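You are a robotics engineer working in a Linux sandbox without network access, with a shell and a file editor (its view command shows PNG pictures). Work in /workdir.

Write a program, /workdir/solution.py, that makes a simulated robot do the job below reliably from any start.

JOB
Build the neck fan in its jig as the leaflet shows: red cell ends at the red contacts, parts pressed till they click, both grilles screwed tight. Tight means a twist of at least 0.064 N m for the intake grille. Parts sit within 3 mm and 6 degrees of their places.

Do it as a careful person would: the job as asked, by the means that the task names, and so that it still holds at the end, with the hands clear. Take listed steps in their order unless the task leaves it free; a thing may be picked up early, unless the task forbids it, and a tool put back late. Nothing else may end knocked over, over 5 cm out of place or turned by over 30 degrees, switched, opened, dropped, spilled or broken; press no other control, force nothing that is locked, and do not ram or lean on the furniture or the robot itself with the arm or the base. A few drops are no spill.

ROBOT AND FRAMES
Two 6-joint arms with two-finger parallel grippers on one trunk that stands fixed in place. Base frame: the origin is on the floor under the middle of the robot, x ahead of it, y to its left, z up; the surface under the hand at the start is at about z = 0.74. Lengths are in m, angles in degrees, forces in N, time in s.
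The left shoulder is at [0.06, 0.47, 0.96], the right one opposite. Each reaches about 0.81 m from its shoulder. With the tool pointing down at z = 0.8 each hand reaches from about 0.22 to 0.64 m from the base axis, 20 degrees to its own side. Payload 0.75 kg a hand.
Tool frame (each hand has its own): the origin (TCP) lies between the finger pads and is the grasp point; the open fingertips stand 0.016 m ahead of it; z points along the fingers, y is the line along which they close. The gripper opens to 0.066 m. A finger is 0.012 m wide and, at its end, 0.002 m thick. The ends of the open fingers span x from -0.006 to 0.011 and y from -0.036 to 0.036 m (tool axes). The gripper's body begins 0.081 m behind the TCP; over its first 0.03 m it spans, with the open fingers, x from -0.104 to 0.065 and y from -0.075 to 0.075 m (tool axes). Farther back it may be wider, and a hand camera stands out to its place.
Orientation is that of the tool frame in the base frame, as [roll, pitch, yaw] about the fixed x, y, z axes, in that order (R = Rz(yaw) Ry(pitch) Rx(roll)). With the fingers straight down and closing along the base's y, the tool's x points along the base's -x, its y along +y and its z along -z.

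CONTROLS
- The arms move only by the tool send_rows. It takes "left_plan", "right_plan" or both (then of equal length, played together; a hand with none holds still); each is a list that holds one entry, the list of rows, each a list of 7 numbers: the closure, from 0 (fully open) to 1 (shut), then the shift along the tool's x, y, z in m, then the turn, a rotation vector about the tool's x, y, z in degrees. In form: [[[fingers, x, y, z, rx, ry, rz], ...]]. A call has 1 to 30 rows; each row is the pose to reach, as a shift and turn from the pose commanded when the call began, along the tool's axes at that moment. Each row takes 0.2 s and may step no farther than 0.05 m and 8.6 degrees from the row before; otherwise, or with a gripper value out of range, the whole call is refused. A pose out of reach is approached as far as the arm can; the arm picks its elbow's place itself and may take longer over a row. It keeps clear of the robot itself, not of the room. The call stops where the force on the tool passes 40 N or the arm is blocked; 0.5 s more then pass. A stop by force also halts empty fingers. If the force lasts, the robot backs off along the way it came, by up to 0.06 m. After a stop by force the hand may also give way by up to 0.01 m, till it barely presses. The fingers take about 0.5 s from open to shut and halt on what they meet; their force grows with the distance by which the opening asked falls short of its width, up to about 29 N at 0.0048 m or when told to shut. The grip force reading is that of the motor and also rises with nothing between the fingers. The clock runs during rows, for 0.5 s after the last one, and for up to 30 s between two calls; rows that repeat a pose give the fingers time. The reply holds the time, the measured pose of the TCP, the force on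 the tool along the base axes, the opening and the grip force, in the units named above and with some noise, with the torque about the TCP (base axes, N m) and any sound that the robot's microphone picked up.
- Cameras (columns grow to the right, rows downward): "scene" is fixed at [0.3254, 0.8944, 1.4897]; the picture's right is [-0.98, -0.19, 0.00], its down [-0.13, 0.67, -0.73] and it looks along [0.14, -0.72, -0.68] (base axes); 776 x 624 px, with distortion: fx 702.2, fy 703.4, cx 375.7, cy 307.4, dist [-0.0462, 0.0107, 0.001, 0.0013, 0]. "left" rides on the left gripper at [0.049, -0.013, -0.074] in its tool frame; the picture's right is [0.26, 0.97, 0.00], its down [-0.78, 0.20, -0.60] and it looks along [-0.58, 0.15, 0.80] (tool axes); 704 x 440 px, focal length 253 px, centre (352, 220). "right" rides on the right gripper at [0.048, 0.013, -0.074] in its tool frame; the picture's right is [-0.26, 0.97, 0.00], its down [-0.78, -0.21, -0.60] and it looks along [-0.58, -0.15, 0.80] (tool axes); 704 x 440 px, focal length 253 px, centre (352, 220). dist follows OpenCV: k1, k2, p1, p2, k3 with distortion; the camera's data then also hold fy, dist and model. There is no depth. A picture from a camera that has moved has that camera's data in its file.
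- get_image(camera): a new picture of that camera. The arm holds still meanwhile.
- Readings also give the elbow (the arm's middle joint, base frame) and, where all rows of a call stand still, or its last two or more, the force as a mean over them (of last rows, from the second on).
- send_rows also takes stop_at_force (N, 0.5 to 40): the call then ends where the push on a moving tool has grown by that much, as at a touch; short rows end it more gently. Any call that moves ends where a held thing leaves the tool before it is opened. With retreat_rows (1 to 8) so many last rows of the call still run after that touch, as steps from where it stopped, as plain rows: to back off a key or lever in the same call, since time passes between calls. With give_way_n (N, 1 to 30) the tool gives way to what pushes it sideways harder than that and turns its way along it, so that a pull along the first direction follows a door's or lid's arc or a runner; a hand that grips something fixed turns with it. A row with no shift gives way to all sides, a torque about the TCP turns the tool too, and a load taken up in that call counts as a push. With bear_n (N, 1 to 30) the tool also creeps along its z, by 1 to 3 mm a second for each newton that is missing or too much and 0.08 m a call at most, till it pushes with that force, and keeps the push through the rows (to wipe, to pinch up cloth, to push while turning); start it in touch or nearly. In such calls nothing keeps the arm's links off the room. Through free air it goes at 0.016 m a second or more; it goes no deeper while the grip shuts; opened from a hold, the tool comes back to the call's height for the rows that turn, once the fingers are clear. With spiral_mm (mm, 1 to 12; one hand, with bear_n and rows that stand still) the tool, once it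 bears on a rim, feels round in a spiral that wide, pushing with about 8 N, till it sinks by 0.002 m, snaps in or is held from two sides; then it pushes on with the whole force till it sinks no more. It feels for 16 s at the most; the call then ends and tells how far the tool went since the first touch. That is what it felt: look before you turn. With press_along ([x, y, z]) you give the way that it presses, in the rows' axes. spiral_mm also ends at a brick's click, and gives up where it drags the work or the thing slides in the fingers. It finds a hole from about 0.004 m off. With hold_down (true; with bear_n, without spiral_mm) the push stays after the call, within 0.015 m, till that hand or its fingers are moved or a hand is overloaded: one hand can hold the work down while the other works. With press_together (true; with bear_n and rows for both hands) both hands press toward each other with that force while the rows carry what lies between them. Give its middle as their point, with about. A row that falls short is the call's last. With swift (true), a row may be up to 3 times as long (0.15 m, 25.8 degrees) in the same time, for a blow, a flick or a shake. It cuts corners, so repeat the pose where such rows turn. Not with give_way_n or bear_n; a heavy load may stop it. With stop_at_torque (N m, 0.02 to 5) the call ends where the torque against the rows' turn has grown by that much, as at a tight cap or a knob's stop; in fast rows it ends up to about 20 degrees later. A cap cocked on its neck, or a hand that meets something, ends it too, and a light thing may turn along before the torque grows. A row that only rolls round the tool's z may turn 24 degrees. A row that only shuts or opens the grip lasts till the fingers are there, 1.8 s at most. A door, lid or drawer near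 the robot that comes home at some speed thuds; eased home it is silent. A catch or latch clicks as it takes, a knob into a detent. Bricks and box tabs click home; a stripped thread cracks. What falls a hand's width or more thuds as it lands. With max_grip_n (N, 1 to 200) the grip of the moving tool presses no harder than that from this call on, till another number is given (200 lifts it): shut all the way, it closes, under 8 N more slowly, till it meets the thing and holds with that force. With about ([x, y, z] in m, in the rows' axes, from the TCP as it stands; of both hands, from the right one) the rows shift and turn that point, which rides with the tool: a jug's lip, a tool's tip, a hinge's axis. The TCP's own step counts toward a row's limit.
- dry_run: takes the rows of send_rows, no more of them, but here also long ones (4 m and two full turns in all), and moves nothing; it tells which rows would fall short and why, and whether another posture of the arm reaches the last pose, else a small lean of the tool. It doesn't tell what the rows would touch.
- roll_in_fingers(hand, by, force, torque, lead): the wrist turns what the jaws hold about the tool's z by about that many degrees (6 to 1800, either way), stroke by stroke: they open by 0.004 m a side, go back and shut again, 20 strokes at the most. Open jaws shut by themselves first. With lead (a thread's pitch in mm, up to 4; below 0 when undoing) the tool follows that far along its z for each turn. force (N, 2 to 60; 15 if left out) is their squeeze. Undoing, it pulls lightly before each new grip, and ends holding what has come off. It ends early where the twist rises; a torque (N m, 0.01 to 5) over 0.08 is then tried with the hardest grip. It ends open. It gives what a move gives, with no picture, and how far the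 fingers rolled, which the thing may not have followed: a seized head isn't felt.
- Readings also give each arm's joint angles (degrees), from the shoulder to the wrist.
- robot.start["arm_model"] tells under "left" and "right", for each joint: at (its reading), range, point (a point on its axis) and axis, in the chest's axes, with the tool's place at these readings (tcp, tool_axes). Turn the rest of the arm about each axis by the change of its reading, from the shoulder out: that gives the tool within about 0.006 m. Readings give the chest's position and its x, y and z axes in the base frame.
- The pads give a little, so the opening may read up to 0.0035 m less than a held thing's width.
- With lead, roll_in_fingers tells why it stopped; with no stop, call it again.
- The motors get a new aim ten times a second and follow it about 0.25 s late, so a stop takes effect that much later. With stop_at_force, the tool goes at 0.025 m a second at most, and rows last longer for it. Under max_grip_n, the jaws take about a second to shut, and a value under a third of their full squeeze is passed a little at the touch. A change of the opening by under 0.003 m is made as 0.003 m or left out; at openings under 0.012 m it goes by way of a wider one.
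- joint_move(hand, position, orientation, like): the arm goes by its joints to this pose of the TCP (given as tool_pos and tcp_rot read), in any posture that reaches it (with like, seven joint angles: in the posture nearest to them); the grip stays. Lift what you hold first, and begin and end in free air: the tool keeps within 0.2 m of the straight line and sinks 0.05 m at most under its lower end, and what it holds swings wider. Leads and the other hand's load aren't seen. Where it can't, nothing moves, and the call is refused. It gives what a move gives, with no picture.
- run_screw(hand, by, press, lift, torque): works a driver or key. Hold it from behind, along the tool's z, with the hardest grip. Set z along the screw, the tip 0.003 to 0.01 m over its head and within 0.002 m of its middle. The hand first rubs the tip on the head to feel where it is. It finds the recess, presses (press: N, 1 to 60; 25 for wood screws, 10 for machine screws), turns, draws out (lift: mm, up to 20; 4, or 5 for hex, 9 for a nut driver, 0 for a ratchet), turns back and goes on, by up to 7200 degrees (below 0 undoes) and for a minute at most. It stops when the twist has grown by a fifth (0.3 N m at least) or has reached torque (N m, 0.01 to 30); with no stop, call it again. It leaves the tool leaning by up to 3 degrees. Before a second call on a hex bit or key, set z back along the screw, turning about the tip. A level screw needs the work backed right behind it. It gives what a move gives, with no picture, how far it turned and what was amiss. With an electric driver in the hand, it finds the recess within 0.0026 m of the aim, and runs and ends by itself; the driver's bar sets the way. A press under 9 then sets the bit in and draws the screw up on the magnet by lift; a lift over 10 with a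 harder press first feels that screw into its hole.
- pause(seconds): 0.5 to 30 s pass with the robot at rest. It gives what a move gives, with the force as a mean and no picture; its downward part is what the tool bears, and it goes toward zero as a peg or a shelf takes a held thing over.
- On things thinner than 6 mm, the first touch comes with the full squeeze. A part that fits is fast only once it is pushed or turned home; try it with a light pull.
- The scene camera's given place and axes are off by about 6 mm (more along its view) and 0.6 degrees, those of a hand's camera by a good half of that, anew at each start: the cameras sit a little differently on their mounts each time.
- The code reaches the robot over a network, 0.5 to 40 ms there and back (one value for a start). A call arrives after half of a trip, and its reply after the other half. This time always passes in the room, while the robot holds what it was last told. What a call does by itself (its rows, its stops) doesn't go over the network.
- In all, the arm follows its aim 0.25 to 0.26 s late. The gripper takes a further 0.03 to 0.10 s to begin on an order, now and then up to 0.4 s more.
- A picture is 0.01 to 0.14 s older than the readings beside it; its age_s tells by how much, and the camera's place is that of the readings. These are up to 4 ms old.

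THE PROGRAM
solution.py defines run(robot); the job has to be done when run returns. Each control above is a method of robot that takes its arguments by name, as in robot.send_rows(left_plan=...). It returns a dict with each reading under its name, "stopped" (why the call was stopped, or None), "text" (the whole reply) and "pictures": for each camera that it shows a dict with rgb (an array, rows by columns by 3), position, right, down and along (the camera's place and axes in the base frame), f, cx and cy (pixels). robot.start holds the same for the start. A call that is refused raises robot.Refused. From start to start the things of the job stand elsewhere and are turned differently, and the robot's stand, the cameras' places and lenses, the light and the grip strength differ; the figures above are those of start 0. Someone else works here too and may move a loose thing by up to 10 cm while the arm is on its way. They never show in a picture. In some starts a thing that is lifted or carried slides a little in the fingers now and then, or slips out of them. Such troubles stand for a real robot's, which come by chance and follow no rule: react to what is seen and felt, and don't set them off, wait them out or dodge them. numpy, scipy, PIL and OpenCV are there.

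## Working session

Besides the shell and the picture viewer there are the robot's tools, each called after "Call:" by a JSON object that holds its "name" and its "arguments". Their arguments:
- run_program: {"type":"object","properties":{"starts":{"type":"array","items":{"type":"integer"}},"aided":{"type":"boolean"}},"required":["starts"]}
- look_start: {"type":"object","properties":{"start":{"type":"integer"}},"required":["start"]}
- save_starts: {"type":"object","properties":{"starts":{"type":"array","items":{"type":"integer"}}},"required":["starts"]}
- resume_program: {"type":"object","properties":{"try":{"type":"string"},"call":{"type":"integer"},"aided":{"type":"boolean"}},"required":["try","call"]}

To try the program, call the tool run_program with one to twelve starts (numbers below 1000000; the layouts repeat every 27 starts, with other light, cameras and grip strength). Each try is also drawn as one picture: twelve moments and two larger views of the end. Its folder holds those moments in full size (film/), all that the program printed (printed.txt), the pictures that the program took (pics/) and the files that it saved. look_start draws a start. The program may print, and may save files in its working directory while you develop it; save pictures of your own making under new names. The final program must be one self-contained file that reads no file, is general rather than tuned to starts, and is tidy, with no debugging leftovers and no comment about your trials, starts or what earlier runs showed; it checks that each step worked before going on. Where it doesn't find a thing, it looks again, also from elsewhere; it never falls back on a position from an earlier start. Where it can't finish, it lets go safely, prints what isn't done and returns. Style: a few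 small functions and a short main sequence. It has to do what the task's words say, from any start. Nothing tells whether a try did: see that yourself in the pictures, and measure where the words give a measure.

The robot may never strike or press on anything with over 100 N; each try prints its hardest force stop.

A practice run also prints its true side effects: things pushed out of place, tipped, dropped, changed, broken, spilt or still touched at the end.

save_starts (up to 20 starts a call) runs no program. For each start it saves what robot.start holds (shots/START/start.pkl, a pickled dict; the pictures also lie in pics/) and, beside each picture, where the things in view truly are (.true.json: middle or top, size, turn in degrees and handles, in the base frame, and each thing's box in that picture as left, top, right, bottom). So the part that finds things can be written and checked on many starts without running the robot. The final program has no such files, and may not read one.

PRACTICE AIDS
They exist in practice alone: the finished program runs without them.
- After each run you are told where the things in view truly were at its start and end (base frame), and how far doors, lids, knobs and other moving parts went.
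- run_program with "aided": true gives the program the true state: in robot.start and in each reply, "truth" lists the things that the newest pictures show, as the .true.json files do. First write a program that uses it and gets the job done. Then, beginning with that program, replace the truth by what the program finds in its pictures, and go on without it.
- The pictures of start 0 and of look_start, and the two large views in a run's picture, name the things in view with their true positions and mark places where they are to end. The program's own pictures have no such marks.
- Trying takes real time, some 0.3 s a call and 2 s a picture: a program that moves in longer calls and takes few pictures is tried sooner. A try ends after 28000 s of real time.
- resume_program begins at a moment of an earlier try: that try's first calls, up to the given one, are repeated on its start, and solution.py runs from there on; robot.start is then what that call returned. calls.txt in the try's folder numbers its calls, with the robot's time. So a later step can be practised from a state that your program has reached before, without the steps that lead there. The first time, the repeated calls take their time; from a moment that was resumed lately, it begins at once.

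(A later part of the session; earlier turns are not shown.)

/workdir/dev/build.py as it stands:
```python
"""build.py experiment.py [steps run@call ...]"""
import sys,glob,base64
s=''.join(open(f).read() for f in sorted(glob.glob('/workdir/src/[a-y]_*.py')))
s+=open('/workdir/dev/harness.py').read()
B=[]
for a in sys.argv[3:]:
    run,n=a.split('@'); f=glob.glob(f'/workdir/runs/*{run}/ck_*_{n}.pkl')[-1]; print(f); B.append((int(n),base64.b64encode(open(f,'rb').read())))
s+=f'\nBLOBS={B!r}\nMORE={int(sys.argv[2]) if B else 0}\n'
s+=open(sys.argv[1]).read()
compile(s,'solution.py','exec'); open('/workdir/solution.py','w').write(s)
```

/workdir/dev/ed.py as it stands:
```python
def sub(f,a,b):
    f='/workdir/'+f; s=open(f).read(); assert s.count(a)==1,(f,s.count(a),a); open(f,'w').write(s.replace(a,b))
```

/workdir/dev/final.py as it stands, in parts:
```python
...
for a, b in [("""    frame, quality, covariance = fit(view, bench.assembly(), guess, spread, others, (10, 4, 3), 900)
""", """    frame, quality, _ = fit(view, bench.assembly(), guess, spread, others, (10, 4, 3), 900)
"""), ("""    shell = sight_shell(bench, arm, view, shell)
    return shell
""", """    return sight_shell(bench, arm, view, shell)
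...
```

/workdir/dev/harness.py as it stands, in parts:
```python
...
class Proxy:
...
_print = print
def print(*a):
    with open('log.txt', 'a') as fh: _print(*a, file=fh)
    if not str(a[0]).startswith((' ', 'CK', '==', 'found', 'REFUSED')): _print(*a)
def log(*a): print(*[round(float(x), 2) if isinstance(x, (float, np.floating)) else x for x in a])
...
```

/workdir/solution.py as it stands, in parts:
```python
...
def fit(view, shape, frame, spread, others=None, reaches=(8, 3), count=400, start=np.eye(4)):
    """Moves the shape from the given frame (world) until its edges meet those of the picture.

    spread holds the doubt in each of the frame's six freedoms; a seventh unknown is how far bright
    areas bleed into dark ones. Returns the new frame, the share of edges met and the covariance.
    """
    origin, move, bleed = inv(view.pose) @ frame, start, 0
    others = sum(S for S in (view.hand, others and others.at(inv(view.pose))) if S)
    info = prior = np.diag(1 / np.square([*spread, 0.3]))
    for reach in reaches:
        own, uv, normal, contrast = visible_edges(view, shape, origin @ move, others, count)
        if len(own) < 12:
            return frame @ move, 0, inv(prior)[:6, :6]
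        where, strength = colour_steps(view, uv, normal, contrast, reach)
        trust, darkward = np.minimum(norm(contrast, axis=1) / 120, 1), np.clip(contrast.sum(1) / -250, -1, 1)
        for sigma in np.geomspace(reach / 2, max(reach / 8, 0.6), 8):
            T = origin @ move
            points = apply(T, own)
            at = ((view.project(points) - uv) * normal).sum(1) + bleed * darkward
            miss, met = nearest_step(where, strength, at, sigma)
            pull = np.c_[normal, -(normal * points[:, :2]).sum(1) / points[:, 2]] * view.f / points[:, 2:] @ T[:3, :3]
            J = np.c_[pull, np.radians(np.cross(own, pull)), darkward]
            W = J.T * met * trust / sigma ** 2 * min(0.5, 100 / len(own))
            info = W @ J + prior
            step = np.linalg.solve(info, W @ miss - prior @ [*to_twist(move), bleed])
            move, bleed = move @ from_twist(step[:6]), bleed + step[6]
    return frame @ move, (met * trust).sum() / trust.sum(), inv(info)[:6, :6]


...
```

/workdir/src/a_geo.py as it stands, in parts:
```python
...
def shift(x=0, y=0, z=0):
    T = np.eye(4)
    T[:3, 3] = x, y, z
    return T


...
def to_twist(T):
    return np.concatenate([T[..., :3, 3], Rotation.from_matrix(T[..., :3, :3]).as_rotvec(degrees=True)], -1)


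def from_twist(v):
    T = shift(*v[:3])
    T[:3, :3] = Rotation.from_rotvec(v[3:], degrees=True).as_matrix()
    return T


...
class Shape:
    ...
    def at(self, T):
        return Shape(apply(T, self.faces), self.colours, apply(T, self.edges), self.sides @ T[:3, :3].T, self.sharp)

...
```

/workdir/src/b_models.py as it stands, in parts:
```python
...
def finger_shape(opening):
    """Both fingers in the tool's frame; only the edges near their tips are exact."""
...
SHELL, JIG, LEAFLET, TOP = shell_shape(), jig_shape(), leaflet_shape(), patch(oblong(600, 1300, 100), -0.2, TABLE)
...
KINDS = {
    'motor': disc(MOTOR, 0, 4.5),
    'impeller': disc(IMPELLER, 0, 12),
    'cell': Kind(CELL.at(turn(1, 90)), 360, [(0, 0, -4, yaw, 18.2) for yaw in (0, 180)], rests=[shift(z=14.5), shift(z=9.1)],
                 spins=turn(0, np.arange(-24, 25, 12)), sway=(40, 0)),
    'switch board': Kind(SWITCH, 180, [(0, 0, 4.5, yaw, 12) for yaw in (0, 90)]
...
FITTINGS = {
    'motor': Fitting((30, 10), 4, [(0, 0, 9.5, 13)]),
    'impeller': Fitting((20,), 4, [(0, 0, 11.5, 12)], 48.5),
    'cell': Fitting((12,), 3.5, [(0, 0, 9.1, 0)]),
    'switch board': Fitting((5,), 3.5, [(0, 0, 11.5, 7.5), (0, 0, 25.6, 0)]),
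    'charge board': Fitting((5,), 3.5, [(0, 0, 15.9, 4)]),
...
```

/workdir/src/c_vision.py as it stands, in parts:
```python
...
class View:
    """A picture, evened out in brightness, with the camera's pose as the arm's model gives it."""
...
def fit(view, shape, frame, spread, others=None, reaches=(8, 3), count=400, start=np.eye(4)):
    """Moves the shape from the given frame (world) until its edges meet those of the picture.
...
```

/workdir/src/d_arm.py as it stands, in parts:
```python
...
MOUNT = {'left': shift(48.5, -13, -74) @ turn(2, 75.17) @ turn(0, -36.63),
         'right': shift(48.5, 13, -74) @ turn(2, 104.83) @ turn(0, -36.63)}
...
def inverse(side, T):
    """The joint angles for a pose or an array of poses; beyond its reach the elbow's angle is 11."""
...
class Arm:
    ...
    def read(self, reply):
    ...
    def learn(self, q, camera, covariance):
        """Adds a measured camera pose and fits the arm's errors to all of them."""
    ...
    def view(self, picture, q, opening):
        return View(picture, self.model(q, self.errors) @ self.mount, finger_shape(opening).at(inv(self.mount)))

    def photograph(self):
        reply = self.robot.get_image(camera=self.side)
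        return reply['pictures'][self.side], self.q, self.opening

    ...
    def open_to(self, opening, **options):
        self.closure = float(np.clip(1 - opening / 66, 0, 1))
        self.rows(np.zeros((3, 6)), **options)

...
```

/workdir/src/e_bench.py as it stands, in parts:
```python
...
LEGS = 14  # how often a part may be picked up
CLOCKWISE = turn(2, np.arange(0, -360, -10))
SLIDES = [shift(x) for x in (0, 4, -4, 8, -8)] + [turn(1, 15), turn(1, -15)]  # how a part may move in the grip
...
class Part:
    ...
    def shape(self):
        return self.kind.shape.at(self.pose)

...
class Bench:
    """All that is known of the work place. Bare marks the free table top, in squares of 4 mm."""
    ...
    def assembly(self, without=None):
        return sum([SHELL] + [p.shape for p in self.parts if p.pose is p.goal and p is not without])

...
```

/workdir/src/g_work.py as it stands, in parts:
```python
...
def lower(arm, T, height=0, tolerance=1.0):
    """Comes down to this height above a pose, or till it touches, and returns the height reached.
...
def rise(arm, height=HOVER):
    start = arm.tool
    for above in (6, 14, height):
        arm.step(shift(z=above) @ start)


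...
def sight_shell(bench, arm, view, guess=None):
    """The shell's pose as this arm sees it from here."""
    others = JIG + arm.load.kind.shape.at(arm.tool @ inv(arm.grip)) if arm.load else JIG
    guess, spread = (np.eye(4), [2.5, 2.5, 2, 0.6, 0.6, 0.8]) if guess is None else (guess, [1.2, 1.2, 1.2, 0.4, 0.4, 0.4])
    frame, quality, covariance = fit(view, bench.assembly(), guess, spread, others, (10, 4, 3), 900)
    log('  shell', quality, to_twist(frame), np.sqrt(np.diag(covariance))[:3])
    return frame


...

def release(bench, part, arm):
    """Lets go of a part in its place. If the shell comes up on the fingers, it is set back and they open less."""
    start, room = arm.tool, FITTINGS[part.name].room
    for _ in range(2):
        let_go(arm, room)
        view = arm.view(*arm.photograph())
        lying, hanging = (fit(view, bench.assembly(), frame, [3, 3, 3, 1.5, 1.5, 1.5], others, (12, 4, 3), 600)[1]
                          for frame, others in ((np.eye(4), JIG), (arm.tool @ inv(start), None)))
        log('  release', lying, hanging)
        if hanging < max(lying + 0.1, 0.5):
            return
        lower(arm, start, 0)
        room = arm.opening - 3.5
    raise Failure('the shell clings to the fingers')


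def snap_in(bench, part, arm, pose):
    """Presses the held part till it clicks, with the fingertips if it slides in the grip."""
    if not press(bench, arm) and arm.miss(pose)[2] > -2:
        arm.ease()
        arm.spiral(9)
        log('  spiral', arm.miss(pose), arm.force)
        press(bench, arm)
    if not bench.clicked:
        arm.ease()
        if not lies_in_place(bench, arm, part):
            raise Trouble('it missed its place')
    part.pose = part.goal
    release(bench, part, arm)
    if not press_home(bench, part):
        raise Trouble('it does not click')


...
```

Call:
{"name": "resume_program", "arguments": {"try": "054_start188", "call": 293, "aided": true}}

```text
start 188: the program ran to its end; ended at 2133 s after 1238 calls; force stops 1, the hardest at 40 N; side effects: none; picture: runs/060_start188/film.png
truly, at the start (base frame, m): blower motor middle [0.333, 0.076, 0.745], turned -85.0 degrees; white impeller middle [0.446, -0.11, 0.749], turned 104.0 degrees; purple cell middle [0.304, 0.302, 0.754], turned -82.0 degrees; charge board middle [0.33, 0.118, 0.748], turned 66.0 degrees; socket cover middle [0.334, 0.447, 0.749], turned -179.0 degrees; intake grille middle [0.458, -0.201, 0.745], turned 89.0 degrees; blower motor middle [0.376, -0.104, 0.745], turned -7.0 degrees; white impeller middle [0.373, -0.283, 0.749], turned -121.0 degrees; purple cell middle [0.31, 0.259, 0.754], turned -82.0 degrees; switch board middle [0.357, 0.0, 0.746], turned 124.0 degrees; button cover middle [0.559, 0.388, 0.749], turned -20.0 degrees; intake grille middle [0.477, -0.269, 0.745], turned 100.0 degrees; orange button middle [0.343, -0.198, 0.745], turned -3.0 degrees; neck pad middle [0.613, -0.16, 0.747], turned -104.0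 degrees; cell cradle middle [0.306, 0.282, 0.744], turned -82.0 degrees; neck fan shell middle [0.503, 0.07, 0.765], turned -90.0 degrees
truly, at the end (base frame, m): socket cover middle [0.475, 0.136, 0.767], turned -90.0 degrees; intake grille middle [0.42, 0.136, 0.781], turned 120.0 degrees; switch board middle [0.539, 0.003, 0.769], turned 90.0 degrees; button cover middle [0.474, 0.004, 0.767], turned -91.0 degrees; intake grille middle [0.42, 0.004, 0.781], turned 145.0 degrees; orange button middle [0.539, 0.003, 0.782], turned 162.0 degrees; neck pad middle [0.588, 0.069, 0.769], turned -90.0 degrees; cell cradle middle [0.306, 0.282, 0.744], turned -82.0 degrees; neck fan shell middle [0.503, 0.07, 0.765], turned -90.0 degrees
resumed 293 0.7132735831829393
undone []
wall 1546 cpu 161
```

```bash
cd /workdir; grep -E "^==|  out|release|forced|STOPPED|^[a-z]" runs/060_start188/log.txt | cut -c1-260
```

```text
resumed 293 0.7132735831829393
== impeller right FINAL [  0. -66.] from [ -47.9  -354.26   -0.35] lean 7.85 8.0 width 44.2 t 378.9 cost 0.52 tilts [0.28 0.  ]
  forced -8.96 [  1.7  -63.48  15.61]
  forced open 52.8 [  3.46 -65.42  15.66]
  release 0.82 0.19
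== cell left FINAL [67.9 66. ] from [-115.25  233.62   10.1 ] lean 0.28 0.0 width 18.2 t 382.6 cost 0.17 tilts [0.28 0.  ]
  out 16.67 25.0 [-1.9  1.4 -0.6] [-3.   2.4 -0.5] [-2.6  2.1 -0.5] [-1.5  1.1 -0.7] [-1.9  1.3  0.6] [ 1.4 -1.5  7.2] [ 1.2 -1.1 11.7]
  release 0.7 0.13
== cell left FINAL [ 67.9 -66. ] from [-110.64  189.25   14.57] lean 0.07 24.0 width 18.2 t 552.5 cost 3.26 tilts [ 0.07 24.  ]
  out 17.49 25.0 [-0.5  0.3 -0.1] [-0.8  0.7 -0.1] [-0.4  1.3  0.3] [-0.6  0.9  0.9] [-2.   1.2  1.5] [ 0.6 -0.9  8.2]
  release 0.68 0.17
== switch board right to [ -34.52 -342.07] from [-72.83 -77.21   9.79] lean 0.13 0.0 width 23 t 479.1 cost 14.37 tilts [107.88 108.  ]
  out 6.59 29.8 [-2.  -1.8 -1.6] [-3.  -2.3 -1.3] [-3.6 -2.1 -1.2] [-0.3 -0.9  1.7] [ 0.4 -0.2  6.4] [-0.3 -0.2  9.9]
== switch board right to [ -30.39 -192.  ] from [ -33.47 -341.64    6.12] lean 39.82 38.0 width 23 t 725.4 cost 12.84 tilts [107.82  30.  ]
  out 3.26 29.8 [-0.5 -0.9 -0. ] [-0.5 -0.9 -0. ] [-0.8 -1.8  0.2] [-1.2 -3.   0.2] [-0.2 -1.8  4. ] [-0.2 -0.9  7.9] [ 0.6  1.  12. ]
== switch board right FINAL [118.8 -66. ] from [ -29.89 -191.41    0.  ] lean 40.0 40.0 width 12 t 814.5 cost 7.57 tilts [0. 0.]
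  out 22.11 18.7 [-2.1 -1.  -1.3] [-2.1 -1.  -1.1] [-2.2 -0.6 -1. ] [-2.  -0.6 -1.1] [-2.5 -1.4 -0.8] [-1.9 -0.8  0.1] [-1.3  0.4  0.5] [-2.2 -0.   3.9] [-2.6 -1.8  4. ] [-0.2 -0.9  7. ] [-0.7 -0.4 10.3]
  release 0.78 0.09
== charge board left FINAL [118.8  66. ] from [-90.07  48.11  -0.12] lean 8.01 8.0 width 11.3 t 664.3 cost 0.57 tilts [0.14 0.  ]
  out 24.72 18.7 [-0.8  0.2 -0.1] [ 0.  -0.4 -0.7] [-1.3  0.5 -0.5] [-2.   1.7  0.4] [-1.1  0.8  3.6] [-1.   0.9  6.7] [ 1.  -0.8 14.2]
  release 0.68 0.2
== socket cover left FINAL [ 0. 66.] from [-86.11 433.22  -0.57] lean 8.0 8.0 width 53.03 t 989.0 cost 0.28 tilts [0.03 0.  ]
  out 22.9 60.5 [ 1.1 -0.1 -0.3] [ 0.6  1.6 -0.8] [-1.4  2.2 -1.5] [-3.4  2.6 -1. ] [-0.6  0.3  3.1] [-1.9  1.3  4.3] [ 0.1 -0.1  9.8]
  release 0.79 0.17
== button cover left FINAL [  0. -66.] from [121.27 266.89  -0.07] lean 24.25 24.0 width 53.03 t 1089.2 cost 2.09 tilts [0.28 0.  ]
  out 24.76 60.7 [-0.   0.3 -0. ] [-0.4  1.2  0.1] [-0.8 -0.4  0.7] [-0.9  0.2  2.6] [-0.9  1.1  4.4] [-1.4  2.5  5.7] [ 1.5 -1.  14.3]
  release 0.83 0.12
== grille right to [-108.  -48.] from [  35.82 -271.97   -0.35] lean 0.07 0.0 width 47.2 t 914.3 cost 1.85 tilts [0.07 0.  ]
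  out 3.29 53.3 [-1.4 -2.5 -2.7] [-0.4 -2.8 -3.2] [-1.2 -2.7 -3.2] [-1.  -1.9 -3.1] [-0.5 -2.3 -2.8] [-0.3 -1.8 -0.7] [-0.4 -0.   4. ] [-0.7 -0.4  7.7] [-0.7 -0.3 11.2]
== grille left FINAL [ 0. 66.] from [-106.52  -46.31    0.  ] lean 0.0 0.0 width 47.2 t 1171.5 cost 0.21 tilts [0. 0.]
== grille right FINAL [  0. -66.] from [  54.86 -339.74   -0.24] lean 7.98 8.0 width 47.2 t 1236.5 cost 0.44 tilts [0.06 0.  ]
== pad right to [-84. -96.] from [ 209.78 -234.37    0.29] lean 16.01 16.0 width 24.2 t 1806.3 cost 7.96 tilts [0.14 0.  ]
  out 4.66 31.4 [-1.4 -2.7 -3.5] [-1.5 -3.  -3.6] [-2.  -2.5 -3.2] [-1.5 -2.  -3. ] [ 0.2 -1.3  1. ] [ 0.1 -0.8  4.2] [-0.7  1.5  8.8]
== pad left FINAL [185.6   0. ] from [-83.78 -95.96   0.  ] lean 16.0 16.0 width 24.2 t 1505.9 cost 4.11 tilts [0. 0.]
    [ 1418 STOPPED stopped in row 2 (left hand): the force on the tool passed its limit at 40 N (the readings are from after the stop); the commanded pose is now the measured one ]
  out 23.49 31.7 [-2.9  3.7 -6.8] [-2.8  3.6 -6.8] [-2.8  3.6 -6.7] [-2.8  1.2 -5.4] [-0.2 -0.2 -5.7] [-1.1  0.6 -6.3] [-3.3  1.5 -5.7] [-1.8  1.7 -2.9] [ 1.7 -0.5  4.7] [ 2.4 -1.4 10.3]
  release 0.8 0.12
== button right FINAL [118.8 -66. ] from [ -77.42 -268.85    1.29] lean 31.99 32.0 width 14.0 t 1906.2 cost 3.14 tilts [0.03 0.  ]
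  out 43.79 20.4 [-1.  -1.7 -2.1] [-1.4 -1.8 -2.4] [-1.1 -1.1 -2.1] [-1.6 -1.  -2.5] [-1.6 -1.1 -2.4] [-0.5 -0.3 -1.6] [-1.  -0.2  0.8] [-2.1 -1.4  2.9] [ 0.3 -0.1  8.7]
  release 0.79 0.17
undone []
wall 1546 cpu 161
```

```bash
cd /workdir/dev; cat > exp211b.py <<'EOF'
_let_go=let_go
_once=[] if OLD else [1]
def let_go(arm, room=66):
    if not _once:
        _once.append(1); arm.open_to(arm.opening+8); rise(arm)
    else: _let_go(arm, room)
def run(robot):
    robot = Proxy(robot, 0)
    bench = Bench(robot); arm = bench.arms[0]
    arm.closure = 1.0; arm.stand = shift(-519.5, -120)
    for p in bench.parts[:4]: p.pose, p.fitted = p.goal, True
    shot = arm.photograph(); view = arm.view(*shot)
    frame, q, cov = max((fit(view, JIG + bench.assembly(), from_twist(np.r_[np.random.normal(0,3,3),np.random.normal(0,2,3)]), [8,8,8,4,4,4], reaches=(24,12,6,3), count=900) for _ in range(30)), key=lambda r: r[1])
    _print('cal', q, to_twist(frame)); arm.learn(shot[1], inv(frame) @ view.pose, cov)
    try: release(bench, bench.parts[3], arm)
    except Failure as f: _print(f)
    arm.photograph()
    _print(open('log.txt').read())
EOF
(echo "OLD=True"; cat exp211b.py) > x.py; python build.py x.py
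```

```text
(no output)
```

Call:
{"name": "resume_program", "arguments": {"try": "058_start211", "call": 416, "aided": true}}

```text
start 211: the program ran to its end; ended at 542 s after 7 calls; force stops 0; side effects: none; picture: runs/061_start211/film.png
truly, at the start (base frame, m): blower motor middle [0.433, 0.111, 0.745], turned 93.0 degrees; white impeller middle [0.516, -0.15, 0.749], turned -147.0 degrees; purple cell middle [0.432, 0.337, 0.754], turned -62.0 degrees; charge board middle [0.384, -0.017, 0.748], turned 8.0 degrees; socket cover middle [0.62, 0.31, 0.749], turned -90.0 degrees; intake grille middle [0.598, -0.1, 0.745], turned 172.0 degrees; blower motor middle [0.464, -0.046, 0.745], turned -80.0 degrees; white impeller middle [0.6, -0.032, 0.749], turned 86.0 degrees; purple cell middle [0.452, 0.298, 0.754], turned -62.0 degrees; switch board middle [0.426, -0.108, 0.746], turned 12.0 degrees; button cover middle [0.689, 0.447, 0.749], turned -152.0 degrees; intake grille middle [0.601, -0.303, 0.745], turned -173.0 degrees; orange button middle [0.399, 0.07, 0.745], turned 152.0 degrees; neck pad middle [0.69, -0.117, 0.747], turned -85.0 degrees; cell cradle middle [0.442, 0.319, 0.744], turned -62.0 degrees; neck fan shell middle [0.603, 0.12, 0.765], turned -90.0 degrees
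truly, at the end (base frame, m): white impeller middle [0.519, 0.055, 0.762], turned -129.0 degrees; purple cell middle [0.432, 0.337, 0.754], turned -62.0 degrees; charge board middle [0.384, -0.017, 0.748], turned 8.0 degrees; socket cover middle [0.62, 0.31, 0.749], turned -90.0 degrees; intake grille middle [0.598, -0.1, 0.745], turned 172.0 degrees; white impeller middle [0.52, 0.187, 0.762], turned 27.0 degrees; purple cell middle [0.452, 0.298, 0.754], turned -62.0 degrees; switch board middle [0.426, -0.108, 0.746], turned 12.0 degrees; button cover middle [0.689, 0.447, 0.749], turned -152.0 degrees; intake grille middle [0.601, -0.303, 0.745], turned -173.0 degrees; orange button middle [0.399, 0.07, 0.745], turned 152.0 degrees; neck pad middle [0.69, -0.117, 0.747], turned -85.0 degrees; neck fan shell middle [0.603, 0.121, 0.765], turned -90.0 degrees; cell cradle middle [0.442, 0.319, 0.744], turned -62.0 degrees; leaflet middle [0.861, 0.08, 0.873], turned -90.0 degrees
cal 0.7294589702550602 [ 0.14 -2.07 -0.83  0.4  -0.29  0.52]
  release 0.77 0.15
```

```bash
cd /workdir/dev; cat > x.py <<'EOF'
_let_go=let_go
_once=[]
def let_go(arm, room=66):
    if not _once:
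        _once.append(1); arm.read(arm.reply)
    else: _let_go(arm, room)
def run(robot):
    robot = Proxy(robot, 0)
    bench = Bench(robot); arm = bench.arms[0]
    arm.closure = 1-50.8/66; arm.stand = shift(-519.5, -120)
    for p in bench.parts[:4]: p.pose, p.fitted = p.goal, True
    T = shift(519.2, 51.9, 779.7-740); T[:3,:3] = Rotation.from_euler('xyz', [178.3, 12.6, 136.2], degrees=True).as_matrix()
    arm.q = inverse('left', T)
    try: release(bench, bench.parts[3], arm)
    except Failure as f: _print(f)
    arm.photograph()
    _print(open('log.txt').read())
EOF
python build.py x.py
```

```text
(no output)
```

Call:
{"name": "resume_program", "arguments": {"try": "058_start211", "call": 420, "aided": true}}

```text
start 211: the program ran to its end; ended at 539 s after 2 calls; force stops 0; side effects: neck shell was pushed out of place; neck shell is still touched; neck wheel1 is still touched; picture: runs/062_start211/film.png
truly, at the start (base frame, m): blower motor middle [0.433, 0.111, 0.745], turned 93.0 degrees; white impeller middle [0.516, -0.15, 0.749], turned -147.0 degrees; purple cell middle [0.432, 0.337, 0.754], turned -62.0 degrees; charge board middle [0.384, -0.017, 0.748], turned 8.0 degrees; socket cover middle [0.62, 0.31, 0.749], turned -90.0 degrees; intake grille middle [0.598, -0.1, 0.745], turned 172.0 degrees; blower motor middle [0.464, -0.046, 0.745], turned -80.0 degrees; white impeller middle [0.6, -0.032, 0.749], turned 86.0 degrees; purple cell middle [0.452, 0.298, 0.754], turned -62.0 degrees; switch board middle [0.426, -0.108, 0.746], turned 12.0 degrees; button cover middle [0.689, 0.447, 0.749], turned -152.0 degrees; intake grille middle [0.601, -0.303, 0.745], turned -173.0 degrees; orange button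 middle [0.399, 0.07, 0.745], turned 152.0 degrees; neck pad middle [0.69, -0.117, 0.747], turned -85.0 degrees; cell cradle middle [0.442, 0.319, 0.744], turned -62.0 degrees; neck fan shell middle [0.603, 0.12, 0.765], turned -90.0 degrees
truly, at the end (base frame, m): white impeller middle [0.521, 0.055, 0.828], turned -132.0 degrees; purple cell middle [0.432, 0.337, 0.754], turned -62.0 degrees; charge board middle [0.384, -0.017, 0.748], turned 8.0 degrees; socket cover middle [0.62, 0.31, 0.749], turned -90.0 degrees; intake grille middle [0.598, -0.1, 0.745], turned 172.0 degrees; white impeller middle [0.526, 0.187, 0.817], turned 25.0 degrees; purple cell middle [0.452, 0.298, 0.754], turned -62.0 degrees; switch board middle [0.426, -0.108, 0.746], turned 12.0 degrees; button cover middle [0.689, 0.447, 0.749], turned -152.0 degrees; intake grille middle [0.601, -0.303, 0.745], turned -173.0 degrees; orange button middle [0.399, 0.07, 0.745], turned 152.0 degrees; neck pad middle [0.69, -0.117, 0.747], turned -85.0 degrees; neck fan shell middle [0.607, 0.119, 0.83], turned -92.0 degrees; cell cradle middle [0.442, 0.319, 0.744], turned -62.0 degrees; leaflet middle [0.861, 0.08, 0.873], turned -90.0 degrees
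  release 0.22 0.27
```

```bash
cd /workdir; cat > /tmp/e2.py <<'EOF'
import sys,re; sys.path.insert(0,'/workdir/dev')
from ed import sub
s=open('/workdir/src/g_work.py').read()
a=s.index('def release('); b=s.index('def snap_in(')
s=s[:a]+'''def release(bench, part, arm):
    """Lets go of a part in its place. If the shell has come up on the fingers, it is set back and they open less."""
    start = arm.tool
    let_go(arm, FITTINGS[part.name].room)
    quality = fit(arm.view(*arm.photograph()), bench.assembly(), np.eye(4), SHELL_DOUBT, JIG, (10, 4, 3), 900)[1]
    log('  release', quality)
    if quality < 0.4:
        lower(arm, start)
        let_go(arm, arm.opening - 3.5)


'''+s[b:]
open('/workdir/src/g_work.py','w').write(s)
sub('src/g_work.py', "(np.eye(4), [2.5, 2.5, 2, 0.6, 0.6, 0.8]) if guess", "(np.eye(4), SHELL_DOUBT) if guess")
sub('src/e_bench.py', "CLOCKWISE = ", "SHELL_DOUBT = [2.5, 2.5, 2, 0.6, 0.6, 0.8]  # how far off an arm may see the shell\nCLOCKWISE = ")
EOF
python /tmp/e2.py; cd dev; python build.py x.py
```

```text
(no output)
```

Call:
{"name": "resume_program", "arguments": {"try": "058_start211", "call": 420, "aided": true}}

```text
start 211: the program ran to its end; ended at 585 s after 45 calls; force stops 0; side effects: none; picture: runs/063_start211/film.png
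truly, at the start (base frame, m): blower motor middle [0.433, 0.111, 0.745], turned 93.0 degrees; white impeller middle [0.516, -0.15, 0.749], turned -147.0 degrees; purple cell middle [0.432, 0.337, 0.754], turned -62.0 degrees; charge board middle [0.384, -0.017, 0.748], turned 8.0 degrees; socket cover middle [0.62, 0.31, 0.749], turned -90.0 degrees; intake grille middle [0.598, -0.1, 0.745], turned 172.0 degrees; blower motor middle [0.464, -0.046, 0.745], turned -80.0 degrees; white impeller middle [0.6, -0.032, 0.749], turned 86.0 degrees; purple cell middle [0.452, 0.298, 0.754], turned -62.0 degrees; switch board middle [0.426, -0.108, 0.746], turned 12.0 degrees; button cover middle [0.689, 0.447, 0.749], turned -152.0 degrees; intake grille middle [0.601, -0.303, 0.745], turned -173.0 degrees; orange button middle [0.399, 0.07, 0.745], turned 152.0 degrees; neck pad middle [0.69, -0.117, 0.747], turned -85.0 degrees; cell cradle middle [0.442, 0.319, 0.744], turned -62.0 degrees; neck fan shell middle [0.603, 0.12, 0.765], turned -90.0 degrees
truly, at the end (base frame, m): white impeller middle [0.523, 0.054, 0.764], turned -130.0 degrees; purple cell middle [0.432, 0.337, 0.754], turned -62.0 degrees; charge board middle [0.384, -0.017, 0.748], turned 8.0 degrees; socket cover middle [0.62, 0.31, 0.749], turned -90.0 degrees; intake grille middle [0.598, -0.1, 0.745], turned 172.0 degrees; white impeller middle [0.524, 0.186, 0.764], turned 27.0 degrees; purple cell middle [0.452, 0.298, 0.754], turned -62.0 degrees; switch board middle [0.426, -0.108, 0.746], turned 12.0 degrees; button cover middle [0.689, 0.447, 0.749], turned -152.0 degrees; intake grille middle [0.601, -0.303, 0.745], turned -173.0 degrees; orange button middle [0.399, 0.07, 0.745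], turned 152.0 degrees; neck pad middle [0.69, -0.117, 0.747], turned -85.0 degrees; neck fan shell middle [0.607, 0.12, 0.77], turned -90.0 degrees; cell cradle middle [0.442, 0.319, 0.744], turned -62.0 degrees; leaflet middle [0.861, 0.08, 0.873], turned -90.0 degrees
  release 0.28
   lower 0 7.0/58.5/-5 1.7/62.9/-4 0.3/63.1/-4 1.1/63.8/-3 2.7/62.9/-3 1.3/58.6/0 1.3/55.6/1 2.0/54.1/0 1.1/52.5/-0 1.2/47.7/-1 1.3/43.6/-1 0.7/39.5/0 0.2/37.3/0 1.1/37.4/1 2.1/35.7/1 1.0/32.1/0 1.1/29.0/0 1.4/23.4/0 2.4/22.8/0 1.8/21.4/1 1.6/16.1/-1 2.5/11.9/0 1.6/10.5/-1 0.5/8.1/0 1.1/8.2/2 0.4/4.9/1 0.5/4.0/3 0.9/3.8/7 drag 0.5
  ease [-7.  7.  5.] [ 2. -2.  3.] [ 0.   -0.04 -0.03] moved [-1.35  1.54 -0.3 ] [0.48 0.5  0.1 ]
  out 26.5 46.7 [-1.9  2.  -3. ] [-2.7  2.9 -3.4] [-1.3  1.6 -2.2] [-0.1  0.6 -1.3] [-1.3  1.8 -1.2] [-0.3  1.2 -0.5] [-0.2  1.1 -0.4] [-1.5  2.4  0.4] [-0.   0.2  5.6] [ 1.1 -1.  11.7]
```

```bash
cd /workdir; python - <<'EOF'
import sys; sys.path.insert(0,'dev')
from ed import sub
sub('dev/final.py','''900)
""", """    frame, quality, _ = fit(view, bench.assembly(), guess, spread, others, (10, 4, 3), 900)
""")''','''900)
    return frame
""", """    return fit(view, bench.assembly(), guess, spread, others, (10, 4, 3), 900)[0]
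""")''')
EOF
python dev/final.py; diff /tmp/solution_058.py solution.py; cp solution.py /tmp/solution_064.py; cp -r src /tmp/src_bak10
```

```text
unused in __radd__ {'zero'}
unused globals set()
undefined set()
1544 lines; longest [(131, 246), (131, 1154), (131, 1297), (132, 290), (132, 474), (132, 633), (134, 268), (134, 1118), (135, 306), (138, 573), (138, 1008), (139, 307)]
295c295
<     'impeller': disc(IMPELLER, 0, 11),
---
>     'impeller': disc(IMPELLER, 0, 12),
311,313c311,313
< # How each part goes in: the heights above its place at which it meets something, the height at which it
< # can come to rest before it is pressed or turned, and where fingertips can press it (x, y, z, opening).
< Fitting = collections.namedtuple('Fitting', 'gates give tops')
---
> # How each part goes in: the heights above its place at which it meets something, the height at which it can come to rest
> # before it is pressed or turned, where fingertips can press it (x, y, z, opening), and how wide the fingers have room to open.
> Fitting = collections.namedtuple('Fitting', 'gates give tops room', defaults=[66])
316c316
<     'impeller': Fitting((20,), 4, [(0, 0, 11.5, 12)]),
---
>     'impeller': Fitting((20,), 4, [(0, 0, 11.5, 12)], 48.5),
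385,386c385
<     total = np.cumsum(length)
<     marks = np.arange(0, total[-1], max(1.0, total[-1] / count))
---
>     total, marks = np.cumsum(length), np.linspace(0, length.sum(), int(min(length.sum(), count)), endpoint=False)
848a848
> SHELL_DOUBT = [2.5, 2.5, 2, 0.6, 0.6, 0.8]  # how far off an arm may see the shell
1267,1268c1267,1269
< def let_go(arm):
<     opening, arm.load = arm.opening + SLACK + 1, None
---
> def let_go(arm, room=66):
>     """Opens the fingers a little, and steers them straight up till they are clear."""
>     opening, arm.load = min(arm.opening + SLACK + 1, room), None
1269a1271
>     start = arm.tool
1270a1273,1275
>     for _ in range(10):
>         if arm.miss(start)[2] < 8:
>             arm.creep(start, -4)
1306,1307c1311,1312
< def sight_shell(bench, arm, view, guess=None, least=0):
<     """The shell's pose as this arm sees it from here; the picture has to match at least so well."""
---
> def sight_shell(bench, arm, view, guess=None):
>     """The shell's pose as this arm sees it from here."""
1309,1313c1314,1315
<     guess, spread = (np.eye(4), [2.5, 2.5, 2, 0.6, 0.6, 0.8]) if guess is None else (guess, [1.2, 1.2, 1.2, 0.4, 0.4, 0.4])
<     frame, quality, _ = fit(view, bench.assembly(), guess, spread, others, (10, 4, 3), 900)
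<     if quality < least:
<         raise Failure('the shell no longer lies in the jig')
<     return frame
---
>     guess, spread = (np.eye(4), SHELL_DOUBT) if guess is None else (guess, [1.2, 1.2, 1.2, 0.4, 0.4, 0.4])
>     return fit(view, bench.assembly(), guess, spread, others, (10, 4, 3), 900)[0]
1396a1399,1408
> def release(bench, part, arm):
>     """Lets go of a part in its place. If the shell has come up on the fingers, it is set back and they open less."""
>     start = arm.tool
>     let_go(arm, FITTINGS[part.name].room)
>     quality = fit(arm.view(*arm.photograph()), bench.assembly(), np.eye(4), SHELL_DOUBT, JIG, (10, 4, 3), 900)[1]
>     if quality < 0.4:
>         lower(arm, start)
>         let_go(arm, arm.opening - 3.5)
> 
> 
1408c1420
<     let_go(arm)
---
>     release(bench, part, arm)
1450c1462
<         turned, firm = stroke(arm, apply(shell, axis), angle) if arm.opening < 52 else (0, False)
---
>         turned, firm = stroke(arm, apply(shell, axis), angle) if 40 < arm.opening < 52 else (0, False)
1460c1472
<         shell = sight_shell(bench, arm, arm.view(*arm.photograph()), least=0.45)
---
>         shell = sight_shell(bench, arm, arm.view(*arm.photograph()))
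1528c1540
<     except Failure as failure:
---
>     except Exception as failure:
```

```bash
cd /workdir; python - <<'EOF'
import numpy as np, solution as S
pic={'rgb':np.zeros((440,704,3),np.uint8),'f':253,'cx':352,'cy':220}
v=S.View(pic,S.shift(z=200)@S.DOWN,S.finger_shape(66).at(np.linalg.inv(S.MOUNT['left'])))
for T in (S.shift(z=200), S.shift(z=400), S.shift(z=0), S.shift(5000,0,0)):
    for n,k in S.KINDS.items():
        r=S.fit(v,k.shape.at(np.linalg.inv(k.middle)),T,[1.5]*3+[4]*3,S.JIG,(6,3),200)
    print(r[1])
EOF
```

```text
0
0
0
0
```

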